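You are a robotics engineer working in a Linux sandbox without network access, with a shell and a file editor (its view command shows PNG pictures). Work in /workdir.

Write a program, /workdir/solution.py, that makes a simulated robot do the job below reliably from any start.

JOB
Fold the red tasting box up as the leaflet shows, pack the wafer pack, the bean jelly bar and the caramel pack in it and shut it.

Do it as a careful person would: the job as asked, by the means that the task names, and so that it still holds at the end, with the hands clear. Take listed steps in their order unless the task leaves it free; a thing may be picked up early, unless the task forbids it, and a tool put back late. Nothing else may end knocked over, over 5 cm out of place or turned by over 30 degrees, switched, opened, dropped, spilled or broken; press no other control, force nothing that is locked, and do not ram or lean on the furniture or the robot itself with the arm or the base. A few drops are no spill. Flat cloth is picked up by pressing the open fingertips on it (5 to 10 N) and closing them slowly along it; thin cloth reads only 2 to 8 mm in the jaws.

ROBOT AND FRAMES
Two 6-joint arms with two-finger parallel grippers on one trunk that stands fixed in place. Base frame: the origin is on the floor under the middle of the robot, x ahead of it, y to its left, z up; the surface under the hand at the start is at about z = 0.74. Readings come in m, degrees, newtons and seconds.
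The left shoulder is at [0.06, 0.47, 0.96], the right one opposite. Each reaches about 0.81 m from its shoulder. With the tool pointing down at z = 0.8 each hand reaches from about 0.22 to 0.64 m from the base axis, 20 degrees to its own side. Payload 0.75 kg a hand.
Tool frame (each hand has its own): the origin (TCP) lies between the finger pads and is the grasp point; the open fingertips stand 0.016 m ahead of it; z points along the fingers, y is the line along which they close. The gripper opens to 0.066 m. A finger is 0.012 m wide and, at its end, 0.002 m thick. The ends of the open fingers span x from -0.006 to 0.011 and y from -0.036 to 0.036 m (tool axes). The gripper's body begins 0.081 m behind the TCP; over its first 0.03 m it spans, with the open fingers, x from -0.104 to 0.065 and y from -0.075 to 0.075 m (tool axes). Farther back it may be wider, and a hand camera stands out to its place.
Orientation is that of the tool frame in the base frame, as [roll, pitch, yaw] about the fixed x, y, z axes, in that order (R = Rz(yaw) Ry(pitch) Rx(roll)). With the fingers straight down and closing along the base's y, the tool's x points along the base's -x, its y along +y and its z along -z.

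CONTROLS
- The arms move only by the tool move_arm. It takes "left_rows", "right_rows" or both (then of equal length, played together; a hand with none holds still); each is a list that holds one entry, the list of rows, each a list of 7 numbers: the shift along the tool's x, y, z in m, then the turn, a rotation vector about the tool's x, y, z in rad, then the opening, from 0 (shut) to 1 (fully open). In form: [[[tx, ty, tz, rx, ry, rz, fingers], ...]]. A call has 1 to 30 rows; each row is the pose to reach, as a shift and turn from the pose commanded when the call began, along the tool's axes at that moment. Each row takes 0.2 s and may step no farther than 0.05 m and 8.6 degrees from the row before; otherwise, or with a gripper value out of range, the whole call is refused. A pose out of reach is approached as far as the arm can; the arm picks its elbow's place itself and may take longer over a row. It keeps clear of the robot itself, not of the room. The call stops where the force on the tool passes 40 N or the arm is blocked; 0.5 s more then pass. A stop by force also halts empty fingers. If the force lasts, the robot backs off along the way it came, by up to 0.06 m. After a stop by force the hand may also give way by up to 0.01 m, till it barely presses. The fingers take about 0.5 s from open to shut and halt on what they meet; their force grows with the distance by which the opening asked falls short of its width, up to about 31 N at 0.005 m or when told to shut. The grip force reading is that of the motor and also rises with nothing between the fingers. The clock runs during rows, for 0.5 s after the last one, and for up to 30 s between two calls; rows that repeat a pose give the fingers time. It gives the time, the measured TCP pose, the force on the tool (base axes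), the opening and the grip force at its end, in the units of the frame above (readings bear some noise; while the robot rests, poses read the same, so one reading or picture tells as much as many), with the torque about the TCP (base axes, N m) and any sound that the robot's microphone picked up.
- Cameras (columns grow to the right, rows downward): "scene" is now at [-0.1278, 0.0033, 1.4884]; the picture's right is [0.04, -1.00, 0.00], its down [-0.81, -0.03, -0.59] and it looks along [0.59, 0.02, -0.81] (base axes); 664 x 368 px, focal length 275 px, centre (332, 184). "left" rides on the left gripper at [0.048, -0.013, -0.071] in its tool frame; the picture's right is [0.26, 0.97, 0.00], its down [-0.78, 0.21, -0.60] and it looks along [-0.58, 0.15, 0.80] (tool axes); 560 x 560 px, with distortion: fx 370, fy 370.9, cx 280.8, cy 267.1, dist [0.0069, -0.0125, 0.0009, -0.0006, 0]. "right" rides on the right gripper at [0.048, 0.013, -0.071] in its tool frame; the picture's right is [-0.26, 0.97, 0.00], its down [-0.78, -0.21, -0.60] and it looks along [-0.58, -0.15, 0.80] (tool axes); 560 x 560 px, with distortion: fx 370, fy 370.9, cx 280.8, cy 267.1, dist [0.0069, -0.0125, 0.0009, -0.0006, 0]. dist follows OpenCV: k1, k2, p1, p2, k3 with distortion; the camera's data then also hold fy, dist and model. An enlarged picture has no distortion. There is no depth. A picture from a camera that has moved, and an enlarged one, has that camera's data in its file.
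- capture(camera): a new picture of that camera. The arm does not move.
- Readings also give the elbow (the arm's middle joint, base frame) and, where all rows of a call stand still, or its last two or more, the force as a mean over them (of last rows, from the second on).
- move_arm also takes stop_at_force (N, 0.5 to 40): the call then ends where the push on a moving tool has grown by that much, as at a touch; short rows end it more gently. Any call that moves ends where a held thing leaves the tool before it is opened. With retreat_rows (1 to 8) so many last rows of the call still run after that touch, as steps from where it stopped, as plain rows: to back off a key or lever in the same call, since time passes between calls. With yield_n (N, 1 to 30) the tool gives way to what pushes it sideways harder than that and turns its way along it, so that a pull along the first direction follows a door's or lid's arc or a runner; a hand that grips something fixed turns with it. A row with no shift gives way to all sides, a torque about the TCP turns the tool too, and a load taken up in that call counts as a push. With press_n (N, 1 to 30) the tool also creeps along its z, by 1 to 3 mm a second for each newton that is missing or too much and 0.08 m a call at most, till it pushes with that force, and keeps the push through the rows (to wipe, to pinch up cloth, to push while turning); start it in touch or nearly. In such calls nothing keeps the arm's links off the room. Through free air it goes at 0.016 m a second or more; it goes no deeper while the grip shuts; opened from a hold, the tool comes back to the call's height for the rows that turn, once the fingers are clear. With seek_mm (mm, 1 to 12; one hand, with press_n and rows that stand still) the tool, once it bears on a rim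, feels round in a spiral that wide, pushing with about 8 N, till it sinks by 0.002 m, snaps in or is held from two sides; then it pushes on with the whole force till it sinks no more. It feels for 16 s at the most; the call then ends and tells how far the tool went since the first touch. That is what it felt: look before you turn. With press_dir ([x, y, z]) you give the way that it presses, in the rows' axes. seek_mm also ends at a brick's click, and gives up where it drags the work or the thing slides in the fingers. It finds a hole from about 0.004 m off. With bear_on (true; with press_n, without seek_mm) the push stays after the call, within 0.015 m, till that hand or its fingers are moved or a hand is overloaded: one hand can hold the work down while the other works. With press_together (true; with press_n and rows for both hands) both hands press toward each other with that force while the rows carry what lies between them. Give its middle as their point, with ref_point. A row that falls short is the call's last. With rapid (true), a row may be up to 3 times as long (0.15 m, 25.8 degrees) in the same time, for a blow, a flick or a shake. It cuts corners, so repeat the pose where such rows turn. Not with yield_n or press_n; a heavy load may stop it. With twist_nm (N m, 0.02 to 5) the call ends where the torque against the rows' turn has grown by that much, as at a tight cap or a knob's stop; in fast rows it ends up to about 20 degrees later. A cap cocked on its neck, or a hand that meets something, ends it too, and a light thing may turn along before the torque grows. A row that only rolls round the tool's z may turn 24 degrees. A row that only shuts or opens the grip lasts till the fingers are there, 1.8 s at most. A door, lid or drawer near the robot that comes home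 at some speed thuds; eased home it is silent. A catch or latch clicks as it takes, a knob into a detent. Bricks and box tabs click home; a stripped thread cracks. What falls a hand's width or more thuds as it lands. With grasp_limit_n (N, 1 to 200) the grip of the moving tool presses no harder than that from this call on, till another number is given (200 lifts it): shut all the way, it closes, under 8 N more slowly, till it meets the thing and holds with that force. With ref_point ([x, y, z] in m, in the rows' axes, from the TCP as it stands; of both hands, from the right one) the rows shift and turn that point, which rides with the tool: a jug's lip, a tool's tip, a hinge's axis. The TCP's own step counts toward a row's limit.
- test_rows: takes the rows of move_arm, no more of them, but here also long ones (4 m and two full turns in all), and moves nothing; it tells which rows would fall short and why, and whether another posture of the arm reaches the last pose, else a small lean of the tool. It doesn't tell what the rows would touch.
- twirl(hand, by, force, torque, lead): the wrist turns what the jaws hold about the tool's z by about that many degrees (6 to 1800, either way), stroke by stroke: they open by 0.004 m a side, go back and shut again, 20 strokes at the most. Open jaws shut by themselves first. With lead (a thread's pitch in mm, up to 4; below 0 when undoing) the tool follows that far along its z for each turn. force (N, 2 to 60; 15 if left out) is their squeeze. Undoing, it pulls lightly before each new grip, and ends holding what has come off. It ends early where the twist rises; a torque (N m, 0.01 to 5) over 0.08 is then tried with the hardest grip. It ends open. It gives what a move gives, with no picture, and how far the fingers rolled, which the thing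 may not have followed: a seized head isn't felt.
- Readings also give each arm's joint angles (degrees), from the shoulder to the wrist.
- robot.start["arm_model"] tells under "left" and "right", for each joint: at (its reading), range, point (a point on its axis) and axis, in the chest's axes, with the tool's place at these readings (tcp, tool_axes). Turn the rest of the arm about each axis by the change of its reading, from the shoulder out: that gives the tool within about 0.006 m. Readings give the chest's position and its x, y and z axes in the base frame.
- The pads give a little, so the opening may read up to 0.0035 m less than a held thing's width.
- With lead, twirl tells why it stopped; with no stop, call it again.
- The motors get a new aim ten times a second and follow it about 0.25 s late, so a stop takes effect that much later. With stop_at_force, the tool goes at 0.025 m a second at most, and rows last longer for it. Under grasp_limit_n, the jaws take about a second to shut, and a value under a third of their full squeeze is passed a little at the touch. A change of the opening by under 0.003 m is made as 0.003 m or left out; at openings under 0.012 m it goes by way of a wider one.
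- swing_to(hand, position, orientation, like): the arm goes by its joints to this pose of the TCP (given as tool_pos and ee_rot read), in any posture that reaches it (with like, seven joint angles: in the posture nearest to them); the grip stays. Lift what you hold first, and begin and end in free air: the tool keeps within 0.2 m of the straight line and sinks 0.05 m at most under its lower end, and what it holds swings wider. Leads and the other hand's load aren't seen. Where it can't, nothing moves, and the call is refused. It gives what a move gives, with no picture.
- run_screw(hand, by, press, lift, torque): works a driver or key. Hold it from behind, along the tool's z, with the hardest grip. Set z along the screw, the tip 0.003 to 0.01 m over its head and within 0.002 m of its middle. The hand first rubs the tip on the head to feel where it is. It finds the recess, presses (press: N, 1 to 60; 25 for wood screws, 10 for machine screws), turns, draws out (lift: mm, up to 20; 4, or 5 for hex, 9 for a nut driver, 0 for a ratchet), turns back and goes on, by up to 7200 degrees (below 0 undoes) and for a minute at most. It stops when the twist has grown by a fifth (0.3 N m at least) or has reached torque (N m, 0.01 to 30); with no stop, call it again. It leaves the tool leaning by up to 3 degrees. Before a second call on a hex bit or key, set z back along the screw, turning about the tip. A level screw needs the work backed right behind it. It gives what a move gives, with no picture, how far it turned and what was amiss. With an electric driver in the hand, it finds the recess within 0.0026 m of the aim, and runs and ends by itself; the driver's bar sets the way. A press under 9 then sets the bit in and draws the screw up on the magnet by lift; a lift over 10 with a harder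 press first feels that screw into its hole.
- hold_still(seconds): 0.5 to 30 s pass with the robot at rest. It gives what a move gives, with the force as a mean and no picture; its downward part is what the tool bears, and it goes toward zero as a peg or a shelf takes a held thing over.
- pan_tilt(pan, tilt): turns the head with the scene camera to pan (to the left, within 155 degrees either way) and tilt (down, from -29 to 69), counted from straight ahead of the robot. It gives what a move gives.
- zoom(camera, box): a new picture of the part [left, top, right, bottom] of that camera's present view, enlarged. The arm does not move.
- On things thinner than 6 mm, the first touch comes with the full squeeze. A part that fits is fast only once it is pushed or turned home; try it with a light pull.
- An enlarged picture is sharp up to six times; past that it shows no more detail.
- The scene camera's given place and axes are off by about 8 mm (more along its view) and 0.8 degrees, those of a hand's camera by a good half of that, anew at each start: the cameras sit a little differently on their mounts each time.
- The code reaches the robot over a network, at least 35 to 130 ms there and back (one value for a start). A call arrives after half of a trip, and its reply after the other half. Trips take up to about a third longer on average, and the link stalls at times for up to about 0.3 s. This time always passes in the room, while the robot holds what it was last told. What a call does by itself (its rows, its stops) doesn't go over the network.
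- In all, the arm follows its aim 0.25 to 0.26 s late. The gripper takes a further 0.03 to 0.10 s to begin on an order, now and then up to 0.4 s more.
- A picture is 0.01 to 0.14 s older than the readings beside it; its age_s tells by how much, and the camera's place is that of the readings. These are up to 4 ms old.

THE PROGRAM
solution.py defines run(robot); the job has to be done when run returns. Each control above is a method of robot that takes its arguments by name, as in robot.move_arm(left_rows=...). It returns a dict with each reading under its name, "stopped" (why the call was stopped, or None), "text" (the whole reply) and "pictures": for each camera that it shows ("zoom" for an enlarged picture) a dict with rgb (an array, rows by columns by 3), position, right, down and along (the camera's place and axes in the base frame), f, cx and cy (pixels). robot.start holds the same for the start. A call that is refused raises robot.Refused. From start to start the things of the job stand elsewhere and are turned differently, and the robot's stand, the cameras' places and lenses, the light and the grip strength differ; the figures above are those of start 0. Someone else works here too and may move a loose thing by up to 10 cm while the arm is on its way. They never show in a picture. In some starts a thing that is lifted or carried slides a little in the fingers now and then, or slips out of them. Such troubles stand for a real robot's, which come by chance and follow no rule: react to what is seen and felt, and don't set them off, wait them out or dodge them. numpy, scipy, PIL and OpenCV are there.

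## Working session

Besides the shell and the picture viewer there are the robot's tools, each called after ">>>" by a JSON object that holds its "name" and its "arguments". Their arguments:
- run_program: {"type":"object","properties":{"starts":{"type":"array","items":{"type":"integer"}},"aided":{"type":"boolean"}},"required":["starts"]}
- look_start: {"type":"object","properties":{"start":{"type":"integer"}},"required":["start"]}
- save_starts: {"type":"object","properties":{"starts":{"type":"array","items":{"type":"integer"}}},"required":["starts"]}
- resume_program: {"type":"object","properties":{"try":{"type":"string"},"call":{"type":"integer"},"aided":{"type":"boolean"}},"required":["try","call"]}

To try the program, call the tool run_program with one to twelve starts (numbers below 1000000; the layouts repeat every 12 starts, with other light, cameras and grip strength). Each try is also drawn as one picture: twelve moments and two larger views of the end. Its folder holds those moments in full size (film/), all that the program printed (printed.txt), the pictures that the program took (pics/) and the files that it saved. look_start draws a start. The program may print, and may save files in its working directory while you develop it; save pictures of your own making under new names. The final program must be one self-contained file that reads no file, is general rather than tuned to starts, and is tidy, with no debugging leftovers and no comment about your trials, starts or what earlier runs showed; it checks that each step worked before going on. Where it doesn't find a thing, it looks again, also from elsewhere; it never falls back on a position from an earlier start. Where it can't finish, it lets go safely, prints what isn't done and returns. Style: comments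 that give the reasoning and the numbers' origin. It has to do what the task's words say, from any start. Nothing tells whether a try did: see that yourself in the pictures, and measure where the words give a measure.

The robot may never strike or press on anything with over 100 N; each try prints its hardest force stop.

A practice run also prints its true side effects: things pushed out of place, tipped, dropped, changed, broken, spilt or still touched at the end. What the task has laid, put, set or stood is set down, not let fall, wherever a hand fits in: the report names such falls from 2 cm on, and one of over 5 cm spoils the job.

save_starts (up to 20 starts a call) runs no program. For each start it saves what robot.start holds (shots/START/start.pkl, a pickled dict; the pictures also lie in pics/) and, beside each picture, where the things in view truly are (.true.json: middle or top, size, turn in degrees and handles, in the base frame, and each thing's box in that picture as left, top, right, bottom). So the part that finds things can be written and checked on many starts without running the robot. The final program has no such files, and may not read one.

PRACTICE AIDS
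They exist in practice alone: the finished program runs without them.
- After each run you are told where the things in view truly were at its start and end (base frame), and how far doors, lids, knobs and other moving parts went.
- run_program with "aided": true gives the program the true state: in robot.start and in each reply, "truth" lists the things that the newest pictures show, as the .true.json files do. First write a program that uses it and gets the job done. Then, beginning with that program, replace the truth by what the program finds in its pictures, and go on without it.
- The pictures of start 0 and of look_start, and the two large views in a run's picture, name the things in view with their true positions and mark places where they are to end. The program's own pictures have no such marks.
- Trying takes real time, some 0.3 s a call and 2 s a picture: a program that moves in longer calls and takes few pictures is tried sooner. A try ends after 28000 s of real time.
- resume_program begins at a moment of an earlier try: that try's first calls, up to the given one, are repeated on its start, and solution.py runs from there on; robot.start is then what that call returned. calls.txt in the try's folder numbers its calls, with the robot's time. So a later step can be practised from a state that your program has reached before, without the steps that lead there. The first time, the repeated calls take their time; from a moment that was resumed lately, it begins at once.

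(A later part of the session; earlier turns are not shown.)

View /tmp/m.png

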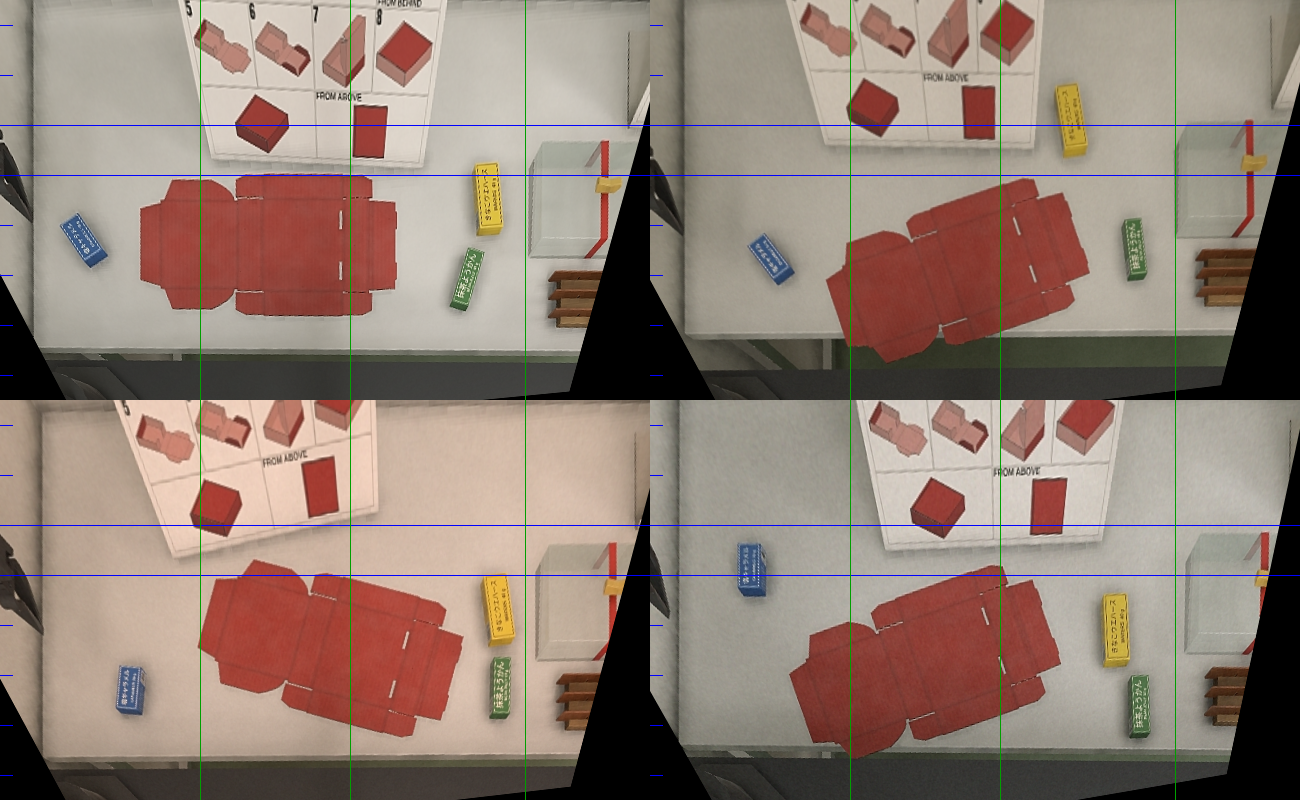

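```bash
cd /workdir && wc -l src/* && cat src/00_head* src/10_arm* src/20_box*
```

```text
   75 src/00_head.py
  327 src/10_arm.py
  103 src/20_box.py
  503 src/30_sight.py
  119 src/40_calib.py
  187 src/45_bench.py
  375 src/50_fold.py
  120 src/60_pack.py
   92 src/70_run.py
 1901 total
"""Fold the red tasting box from its flat blank, pack three sweets in it and shut it.

The hands lie up to 25 mm from their readings, so they are first calibrated on the
blank itself, whose outline is known. After that every step is the same loop: park
the hands, measure the box's place and creases in the scene camera, act, measure
again, and repeat the step if it has not taken.

Lengths are in metres in the base frame and in millimetres in the box's frame.
Angles are in degrees, joint angles in radians, forces in newtons.
"""
import copy
import re
from dataclasses import dataclass, field, replace
from itertools import product

import cv2
import numpy as np
from scipy import ndimage
from scipy.optimize import least_squares
from scipy.spatial.transform import Rotation

X, Y, Z = np.eye(3)
MM = 0.001
TABLE = 0.740
HANDS = ("left", "right")


class Hitch(Exception):
    """A step cannot go on: the hands withdraw, and it is tried again after a new look."""


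class GiveUp(Exception):
    """The job cannot be finished."""


# ---------------------------------------------------------------- geometry

def unit(v):
    return np.asarray(v, float) / np.linalg.norm(v)


def rotation(vector):
    return cv2.Rodrigues(np.asarray(vector, float))[0]


def rotation_vector(R):
    return Rotation.from_matrix(R).as_rotvec()


def turned(axis, degrees):
    return rotation(np.asarray(axis) * np.radians(degrees))


def toward(a, b, degrees):
    """The direction a, swung by that angle toward the direction b at right angles to it."""
    return a * np.cos(np.radians(degrees)) + b * np.sin(np.radians(degrees))


def tool(z, y):
    """The tool's orientation with the fingers along z, closing as nearly as may be along y."""
    z = unit(z)
    y = unit(y - z * (y @ z))
    return np.column_stack([np.cross(y, z), y, z])


def between(start, end, share):
    return {crease: start[crease] + share * (end[crease] - start[crease]) for crease in end}


def steps(start, end, by):
    """Crease angles on the way from start to end, at most `by` degrees apart."""
    n = 1 + int(max(abs(end[crease] - start[crease]) for crease in end) / by)
    return [between(start, end, i / n) for i in range(1, n + 1)]


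# ---------------------------------------------------------------- arms

# Link lengths, joint ranges and signs are those of robot.start["arm_model"].
SHOULDER = {"left": np.array([0.06, 0.47, 0.96]), "right": np.array([0.06, -0.47, 0.96])}
JOINT_SIGN = {"left": np.array([-1, 1, 1, -1, 1, -1]), "right": np.ones(6)}
UPPER_ARM, ELBOW_OFFSET, FOREARM, WRIST_TO_TCP = 0.30594, np.radians(11.31), 0.300, 0.1997
# Poses keep 3 degrees inside the ranges (and the elbow bent), which leaves room to push.
JOINT_LOW = np.radians([-172, -101, 24, -172, 0, -172])
JOINT_HIGH = np.radians([172, 67, 175, 172, 123, 172])
JOINT_SPARE = np.radians(2.8)
WRIST_TO_TOOL = np.array([[0, 0, 1.0], [0, 1, 0], [-1, 0, 0]])
TIP = 0.016         # the fingertips stand this far ahead of the TCP
FULL_GAP = 0.066
# The joints are springs with dry friction. Both are measured from how far the readings
# trail the commands; the commands are advanced by as much, and by the wanted load.
JOINT_FRICTION = np.radians([0.22, 0.16, 0.43, 0.15, 0.16, 0.25])
FRICTION_PER_SAG = np.array([0, 0.52, 0, 0, 0, 0])          # the shoulder's grows with its load
JOINT_STIFFNESS = np.array([78, 215, 205, 50, 75, 13.0])    # N m per radian
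# Here the hands are out of the scene camera's view and above a raised lid.
PARKING = {"left": np.array([0.30, 0.47, 1.0]), "right": np.array([0.30, -0.45, 1.0])}


def forward(hand, q):
    """The TCP, the tool's axes, and a point and the direction of each joint's axis."""
    shoulder = SHOULDER[hand]
    waist = rotation(Z * q[0])
    elbow = shoulder + UPPER_ARM * waist @ rotation(Y * (q[1] + ELBOW_OFFSET)) @ Z
    forearm = waist @ rotation(Y * (q[1] + q[2] - np.pi / 2))
    wrist = elbow + FOREARM * forearm[:, 0]
    rolled = forearm @ rotation(X * q[3])
    flange = rolled @ rotation(Y * q[4]) @ rotation(X * q[5])
    points = np.array([shoulder, shoulder, elbow, wrist, wrist, wrist])
    axes = np.array([Z, waist[:, 1], waist[:, 1], forearm[:, 0], rolled[:, 1], flange[:, 0]])
    return wrist + WRIST_TO_TCP * flange[:, 0], flange @ WRIST_TO_TOOL, points, axes


def inverse(hand, p, R):
    """The joint angles for a pose, elbow up; None if the arm is too short."""
    wrist = p - WRIST_TO_TCP * R[:, 2] - SHOULDER[hand]
    radius, distance = np.hypot(*wrist[:2]), np.linalg.norm(wrist)
    cosine = (UPPER_ARM ** 2 + distance ** 2 - FOREARM ** 2) / (2 * UPPER_ARM * distance)
    if abs(cosine) > 1:
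        return None
    waist = np.arctan2(wrist[1], wrist[0])
    upper = np.arctan2(radius, wrist[2]) - np.arccos(cosine)
    pitch = np.arctan2(UPPER_ARM * np.cos(upper) - wrist[2], radius - UPPER_ARM * np.sin(upper))
    M = (rotation(Z * waist) @ rotation(Y * pitch)).T @ R @ WRIST_TO_TOOL.T
    shoulder = upper - ELBOW_OFFSET
    return np.array([waist, shoulder, pitch - shoulder + np.pi / 2, np.arctan2(M[1, 0], -M[2, 0]),
                     np.arccos(np.clip(M[0, 0], -1, 1)), np.arctan2(M[0, 1], M[0, 2])])


def sag(hand, q):
    """How far each joint sinks under the arm's own weight (factors fitted to the readings)."""
    _, R, points, axes = forward(hand, q)
    gripper = 0.55 * R[:, 2] - 0.12 * R[:, 0]
    levers = [0 * Z, 2.55 * (points[3] - points[1]) + 0.15 * gripper,
              1.5 * (points[3] - points[2]) + 0.15 * gripper, 1.1 * gripper, 0.9 * gripper, 0.1 * R[:, 0]]
    return np.radians(np.sum(axes * np.cross(levers, -Z), axis=1))


def true_pose(hand, q, errors):
    """The tool's pose at these readings, given joint offsets and the shift and turn of the base."""
    p, R = forward(hand, q + errors[:6])[:2]
    base = rotation(errors[9:12])
    return SHOULDER[hand] + base @ (p - SHOULDER[hand]) + errors[6:9], base @ R


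def true_camera(hand, read, view, errors):
    """Where a hand's camera truly is, and how it is turned against the axes that are given."""
    p, R = true_pose(hand, inverse(hand, *read), errors)
    return p + R @ (read[1].T @ (view.p - read[0]) + errors[12:15]), R @ rotation(errors[15:]) @ read[1].T


@dataclass
class Pose:
    """A hand's true pose and opening, and the force that it is to exert.

    The force acts at the tip of the finger on the tool's +y or -y side, or midway (side 0).
    """
    p: np.ndarray
    R: np.ndarray
    gap: float
    side: float = 0
    force: np.ndarray = field(default_factory=lambda: np.zeros(3))

    @classmethod
    def with_tip(cls, tip, R, gap, side=0):
        return cls(tip - TIP * R[:, 2] - side * gap / 2 * R[:, 1], R, gap, side)

    def tip(self, side=0):
        return self.p + TIP * self.R[:, 2] + side * self.gap / 2 * self.R[:, 1]

    def moved(self, shift):
        return replace(self, p=self.p + shift)

    def backed(self, distance):
        return self.moved(-distance * self.R[:, 2])

    def opened(self, gap):
        return replace(self, gap=gap)

    def pushing(self, force):
        return replace(self, force=force * np.ones(3))

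    def rows_to(self, end, step, turn):
        """The number of rows to `end`, of at most `step` metres and `turn` degrees each."""
        angle = np.degrees(np.linalg.norm(rotation_vector(self.R.T @ end.R)))
        return 1 + int(max(np.linalg.norm(end.p - self.p) / step, angle / turn))

    def blend(self, end, share):
        def mix(a, b):
            return a + (b - a) * share
        R = self.R @ rotation(share * rotation_vector(self.R.T @ end.R))
        return Pose(mix(self.p, end.p), R, mix(self.gap, end.gap), mix(self.side, end.side),
                    mix(self.force, end.force))


def overreach(hand, pose):
    """How much farther the wrist is than the shoulder's range lets it go."""
    return max(0.0, np.linalg.norm(pose.p - WRIST_TO_TCP * pose.R[:, 2] - SHOULDER[hand]) - 0.588)


def nearer_hand(point):
    """The right hand serves the tray; the left one the table beyond it."""
    return "left" if point[1] > 0.1 else "right"


def in_rows(starts, stations, step, turn):
    """Even rows of poses, one for each hand, that lead through all the stations."""
    rows = []
    for ends in stations:
        n = max(a.rows_to(b, step, turn) for a, b in zip(starts, ends))
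        rows += [[a.blend(b, i / n) for a, b in zip(starts, ends)] for i in range(1, n + 1)]
        starts = ends
    return rows


class Arm:
    """Turns true poses into the commands that take one soft arm there."""

    def __init__(self, hand):
        self.hand = hand
        self.errors = np.zeros(18)

    def restart(self, read, gap):
        """Take the pose that is read as the one commanded, as the robot does after a stop."""
        self.command = Pose(*read, gap)
        self.q = inverse(self.hand, *read)
        self.goal = Pose(*true_pose(self.hand, self.q, self.errors), gap)
        self.friction, self.load, self.trim = np.zeros((3, 6))

    def joints_for(self, pose):
        """Readings for this pose. Just out of reach, the hand leans back about its fingertips."""
        shoulder, base = SHOULDER[self.hand], rotation(self.errors[9:12])
        tip = shoulder + base.T @ (pose.tip() - self.errors[6:9] - shoulder)
        axis = unit(np.cross(pose.R[:, 2], tip - shoulder))
        for lean in np.arange(0, 30, 0.5):
            R = base.T @ turned(axis, lean) @ pose.R
            q = inverse(self.hand, tip - TIP * R[:, 2], R)
            if q is not None:
                q = q - self.errors[:6]
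                # At the end of its range the hand's roll may fall a few degrees short.
                q[5] = np.clip(q[5], JOINT_LOW[5], JOINT_HIGH[5])
                if np.all(q >= JOINT_LOW) and np.all(q <= JOINT_HIGH):
                    return q
        raise Hitch(f"the {self.hand} hand cannot reach {np.round(pose.p, 2)}")

    def aim(self, pose):
        """The joint command for the next pose on the way."""
        q = self.joints_for(pose)
        p, R, points, axes = forward(self.hand, q)
        tip = p + TIP * R[:, 2] + pose.side * pose.gap / 2 * R[:, 1]
        load = np.cross(axes, tip - points) @ pose.force / JOINT_STIFFNESS
        # Friction opposes a joint's motion; in a joint that stands still, a change of its load.
        sinking = sag(self.hand, q)
        most = JOINT_FRICTION + FRICTION_PER_SAG * np.abs(sinking)
        for change in (2 * (load - self.load), 4 * (q - self.q)):
            self.friction = np.clip(self.friction + change, -most, most)
        self.q, self.load, self.goal = q, load, pose
        command = q - sinking + self.friction + self.trim + load
        return np.clip(command, JOINT_LOW - JOINT_SPARE, JOINT_HIGH + JOINT_SPARE)


class Rig:
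    """Both arms, moved in true poses."""

    def __init__(self, robot):
        self.robot = robot
        self.reply = robot.start
        self.clicks = 0
        self.arms = {hand: Arm(hand) for hand in HANDS}
        self.restart()

    def restart(self, hands=HANDS):
        for hand in hands:
            self.arms[hand].restart(self.read(hand), self.width(hand))

    def call(self, control, **arguments):
        try:
            reply = getattr(self.robot, control)(**arguments)
        except self.robot.Refused as refusal:
            raise Hitch(f"{control} was refused: {refusal}") from None
        if "left_tool_pos" in reply:
            self.reply = reply
        self.clicks += str(reply.get("heard")).count("click")
        return reply

    def read(self, hand):
        angles = self.reply[hand + "_ee_rot"]
        return (np.array(self.reply[hand + "_tool_pos"]),
                Rotation.from_euler("xyz", angles, degrees=True).as_matrix())

    def joints(self, hand):
        return inverse(hand, *self.read(hand))

    def width(self, hand):
        return self.reply[hand + "_grip_width"]

    def grip_force(self, hand):
        return self.reply[hand + "_gripper_force"]

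    def pose(self, hand):
        """Where the hand has truly got to."""
        return Pose(*true_pose(hand, self.joints(hand), self.arms[hand].errors), self.width(hand))

    def goal(self, hand):
        return self.arms[hand].goal

    def wait(self, seconds):
        self.call("hold_still", seconds=seconds)

    def swing(self, hand, pose):
        """Go to a pose in free air by the joints; the opening stays."""
        arm = self.arms[hand]
        arm.trim = np.zeros(6)
        try:
            q = arm.aim(pose.opened(arm.goal.gap))
            arm.command = Pose(*forward(hand, q)[:2], arm.goal.gap)
            angles = Rotation.from_matrix(arm.command.R).as_euler("xyz", degrees=True)
            # The readings list seven joints, of which the third is fixed.
            like = np.insert(np.degrees(q * JOINT_SIGN[hand]), 2, 0)
            reply = self.call("swing_to", hand=hand, position=arm.command.p.tolist(),
                              orientation=angles.tolist(), like=like.tolist())
            if reply["stopped"]:
                raise Hitch(reply["stopped"])
        except Hitch:
            self.restart([hand])
            raise

    def move(self, left=None, right=None, step=0.025, turn=6.0, **options):
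        """Take one or both hands through lists of poses (of equal length), in straight lines."""
        paths = {hand: path for hand, path in zip(HANDS, (left, right)) if path}
        saved = copy.deepcopy(self.arms)
        try:
            commands = self.plan(paths, step, turn)
        except Hitch:
            self.arms = saved
            raise
        while commands:
            # A row may step by 0.05 m and 8.6 degrees, with the advance for the load.
            commands = in_rows([self.arms[hand].command for hand in paths], commands, 0.048, 8.4)
            commands = commands[self.send(list(paths), commands[:30], options):]

    def plan(self, paths, step, turn):
        arms = [self.arms[hand] for hand in paths]
        return [[Pose(*forward(arm.hand, arm.aim(pose))[:2], pose.gap) for arm, pose in zip(arms, poses)]
                for poses in in_rows([arm.goal for arm in arms], zip(*paths.values()), step, turn)]

    def send(self, hands, commands, options):
        """Play rows of commands; return how many of them are done."""
        rows, starts = {}, [self.arms[hand].command for hand in hands]
        for hand, start, column in zip(hands, starts, zip(*commands)):
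            rows[hand + "_rows"] = [[[*(start.R.T @ (c.p - start.p)).tolist(),
                                      *rotation_vector(start.R.T @ c.R).tolist(),
                                      float(np.clip(c.gap / FULL_GAP, 0, 1))] for c in column]]
            self.arms[hand].command = column[-1]
        reply = self.call("move_arm", **rows, **options)
        lost = re.search(r"row (\d+) \((\w+) hand\): the held thing left", reply["stopped"] or "")
        if lost and self.goal(lost[2]).gap > 0:
            # An open finger's load has ended, which the robot took for a lost grip.
            for hand in hands:
                self.arms[hand].command = Pose(*self.read(hand), self.width(hand))
            return int(lost[1]) - 1
        if reply["stopped"]:
            self.restart(hands)
            raise Hitch(reply["stopped"])
        short = re.search(r"row (\d+): ([^;)]*)", " ".join(reply[key] for key in reply if "out of reach" in key))
        if short:
            # The call has ended between that row and the one before.
            self.restart(hands)
            for hand, before, after in zip(hands, *[starts, *commands][int(short[1]) - 1:][:2]):
                self.arms[hand].command = before.blend(after, 0.5)
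            raise Hitch(short[2])
        return len(commands)

    def move_hand(self, hand, *path, **options):
        self.move(**{hand: path}, **options)

    def settle(self, hand):
        """Add what an unloaded arm still lacks of its goal to the commands that follow."""
        arm = self.arms[hand]
        arm.trim = np.clip(arm.trim + arm.q - self.joints(hand), -0.03, 0.03)

    def overhead(self, hand, pose, height):
        """A pose at that height above the given one, drawn toward the shoulder to be in reach."""
        inward = unit((SHOULDER[hand] - pose.p) * [1, 1, 0])
        return pose.moved(0.03 * inward + max(0, height - pose.p[2]) * Z).pushing(0)

    def halfway(self, hand, start, end):
        """Midway between two poses, the wrist turning the way round that its range allows."""
        joints_for = self.arms[hand].joints_for
        R = true_pose(hand, (joints_for(start) + joints_for(end)) / 2, self.arms[hand].errors)[1]
        return replace(start.blend(end, 0.5), R=R)

    def is_parked(self, hand):
        return np.linalg.norm(self.goal(hand).p - PARKING[hand]) < 0.01

    def park(self, hand, height=0.89):
        """Rise above the box, then swing to the parking place."""
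        pose = self.goal(hand)
        if not self.is_parked(hand):
            if pose.p[2] < height - 0.005:
                self.move_hand(hand, self.overhead(hand, pose, height), step=0.03)
            self.swing(hand, Pose(PARKING[hand], tool(-Z, Y), pose.gap))


# ---------------------------------------------------------------- the box

# The blank's cutting pattern, measured on rectified pictures. Its frame has the origin in
# the middle of the floor, v toward the lid and u across; "near" is the side at -u.
def symmetric(half):
    return half + mirrored(half)


def mirrored(outline):
    return [(-u, v) for u, v in outline[::-1]]


HALF_CARD = 1.5     # the card is 3 mm thick
SIDE = [(91.5, -78.2), (140.8, -78.2), (140.8, 78.2), (91.5, 78.2)]
BACK_EAR = [(95, 78.2), (138.8, 78.2), (138.8, 113.3), (129, 133.3), (95, 133.3)]
FRONT_EAR = [(95, -78.2), (95, -137.8), (129, -137.8), (138.8, -118.5), (138.8, -78.2)]
WING = [(87.1, 136.7), (94.6, 138), (103.5, 143.3), (111.6, 152.7), (120.5, 166.7), (128, 181),
        (128, 260.3), (87.1, 276.3)]
INNER_WALL = [(32.5, -183.8), (34.5, -186.6), (66.5, -186.6), (68.5, -183.8), (86.5, -183.8), (89, -137.5)]
SLOT = [(32, -77.7), (69, -77.7), (69, -72.7), (32, -72.7)]
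# name: the panel that it hangs on, a point on the crease, the axis it folds about, its outline
PANELS = {
    "floor": (None, None, None, symmetric([(91.5, -81.5), (91.5, 81.5)])),
    "near side": ("floor", (-91.5, 0), Y, mirrored(SIDE)),
    "far side": ("floor", (91.5, 0), -Y, SIDE),
    "near back ear": ("near side", (0, 78.2), X, mirrored(BACK_EAR)),
    "far back ear": ("far side", (0, 78.2), X, BACK_EAR),
    "near front ear": ("near side", (0, -78.2), -X, mirrored(FRONT_EAR)),
    "far front ear": ("far side", (0, -78.2), -X, FRONT_EAR),
    "front": ("floor", (0, -81.5), -X, symmetric([(93, -130.6), (93, -81.5)])),
    "rim": ("front", (0, -130.6), -X, symmetric([(89.3, -137.5), (89.3, -130.6)])),
    "inner": ("rim", (0, -137.5), -X, symmetric(INNER_WALL)),
    "back": ("floor", (0, 81.5), X, symmetric([(92, 81.5), (92, 130.6)])),
    "lid": ("back", (0, 130.6), X, symmetric([(87.4, 130.6), (87.4, 283.6)])),
    "near wing": ("lid", (-87.1, 0), Y, mirrored(WING)),
    "far wing": ("lid", (87.1, 0), -Y, WING),
    "flap": ("lid", (0, 283.6), X, symmetric([(82.3, 283.6), (70.6, 324)])),
}
CREASES = list(PANELS)[1:]
# The angles that the front wall, once its tabs are home, holds these creases at.
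LOCKED_TRAY = {"near side": 89.5, "far side": 89.5, "near front ear": 89.5, "far front ear": 89.5,
               "front": 89.5, "rim": 80.5, "inner": 98.5}


def at_rest(bent_to):
    """The angle that a crease springs back to: it yields at 12 degrees and, held for some
    seconds, keeps 63 % of the rest. An upright wall has to be bent to about 145 degrees."""
    return max(0.0, 0.63 * (bent_to - 12))


class Box:
    """The floor's pose and the angle of each crease (0 is flat)."""

    def __init__(self, x, y, yaw, angles=None):
        self.p = np.array([x, y, TABLE + HALF_CARD * MM])
        self.R = turned(Z, yaw)
        self.angles = dict(angles or dict.fromkeys(CREASES, 0.0))

    @property
    def place(self):
        return np.array([*self.p[:2], np.degrees(np.arctan2(self.R[1, 0], self.R[0, 0]))])

    def __getitem__(self, crease):
        return self.angles[crease]

    def folded(self, angles):
        other = copy.copy(self)
        other.angles = {**self.angles, **angles}
        return other

    def tilted(self, degrees):
        """The box tipped up about the foot of its front wall."""
        other, foot, turn = self.folded({}), self.at(0, -82, -HALF_CARD), turned(self.R[:, 0], degrees)
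        other.R, other.p = turn @ self.R, foot + turn @ (self.p - foot)
        return other

    def frames(self):
        """For each panel, the turn and shift that take its place in the pattern to the room."""
        frames = {"floor": (self.R, self.p)}
        for name in CREASES:
            parent, point, axis, _ = PANELS[name]
            R, p = frames[parent]
            fold, pivot = turned(axis, self.angles[name]), np.array([*point, 0]) * MM
            frames[name] = (R @ fold, p + R @ (pivot - fold @ pivot))
        return frames

    def at(self, u, v, height=0.0, panel="floor"):
        R, p = self.frames()[panel]
        return p + R @ np.array([u, v, height]) * MM

    def surface(self):
        """Points all over the panels, less than a finger's width apart."""
        points = []
        for name, (R, p) in self.frames().items():
            (u0, v0), (u1, v1) = np.min(PANELS[name][3], axis=0), np.max(PANELS[name][3], axis=0)
            points.append(p + np.mgrid[u0:u1:20j, v0:v1:20j, 0:1].reshape(3, -1).T @ R.T * MM)
        return np.vstack(points)

    def distance_to(self, other):
        """How far the front or the end of the lid is from its place in the other box."""
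        return max(np.linalg.norm(self.at(0, v) - other.at(0, v)) for v in (-100, 250))
```

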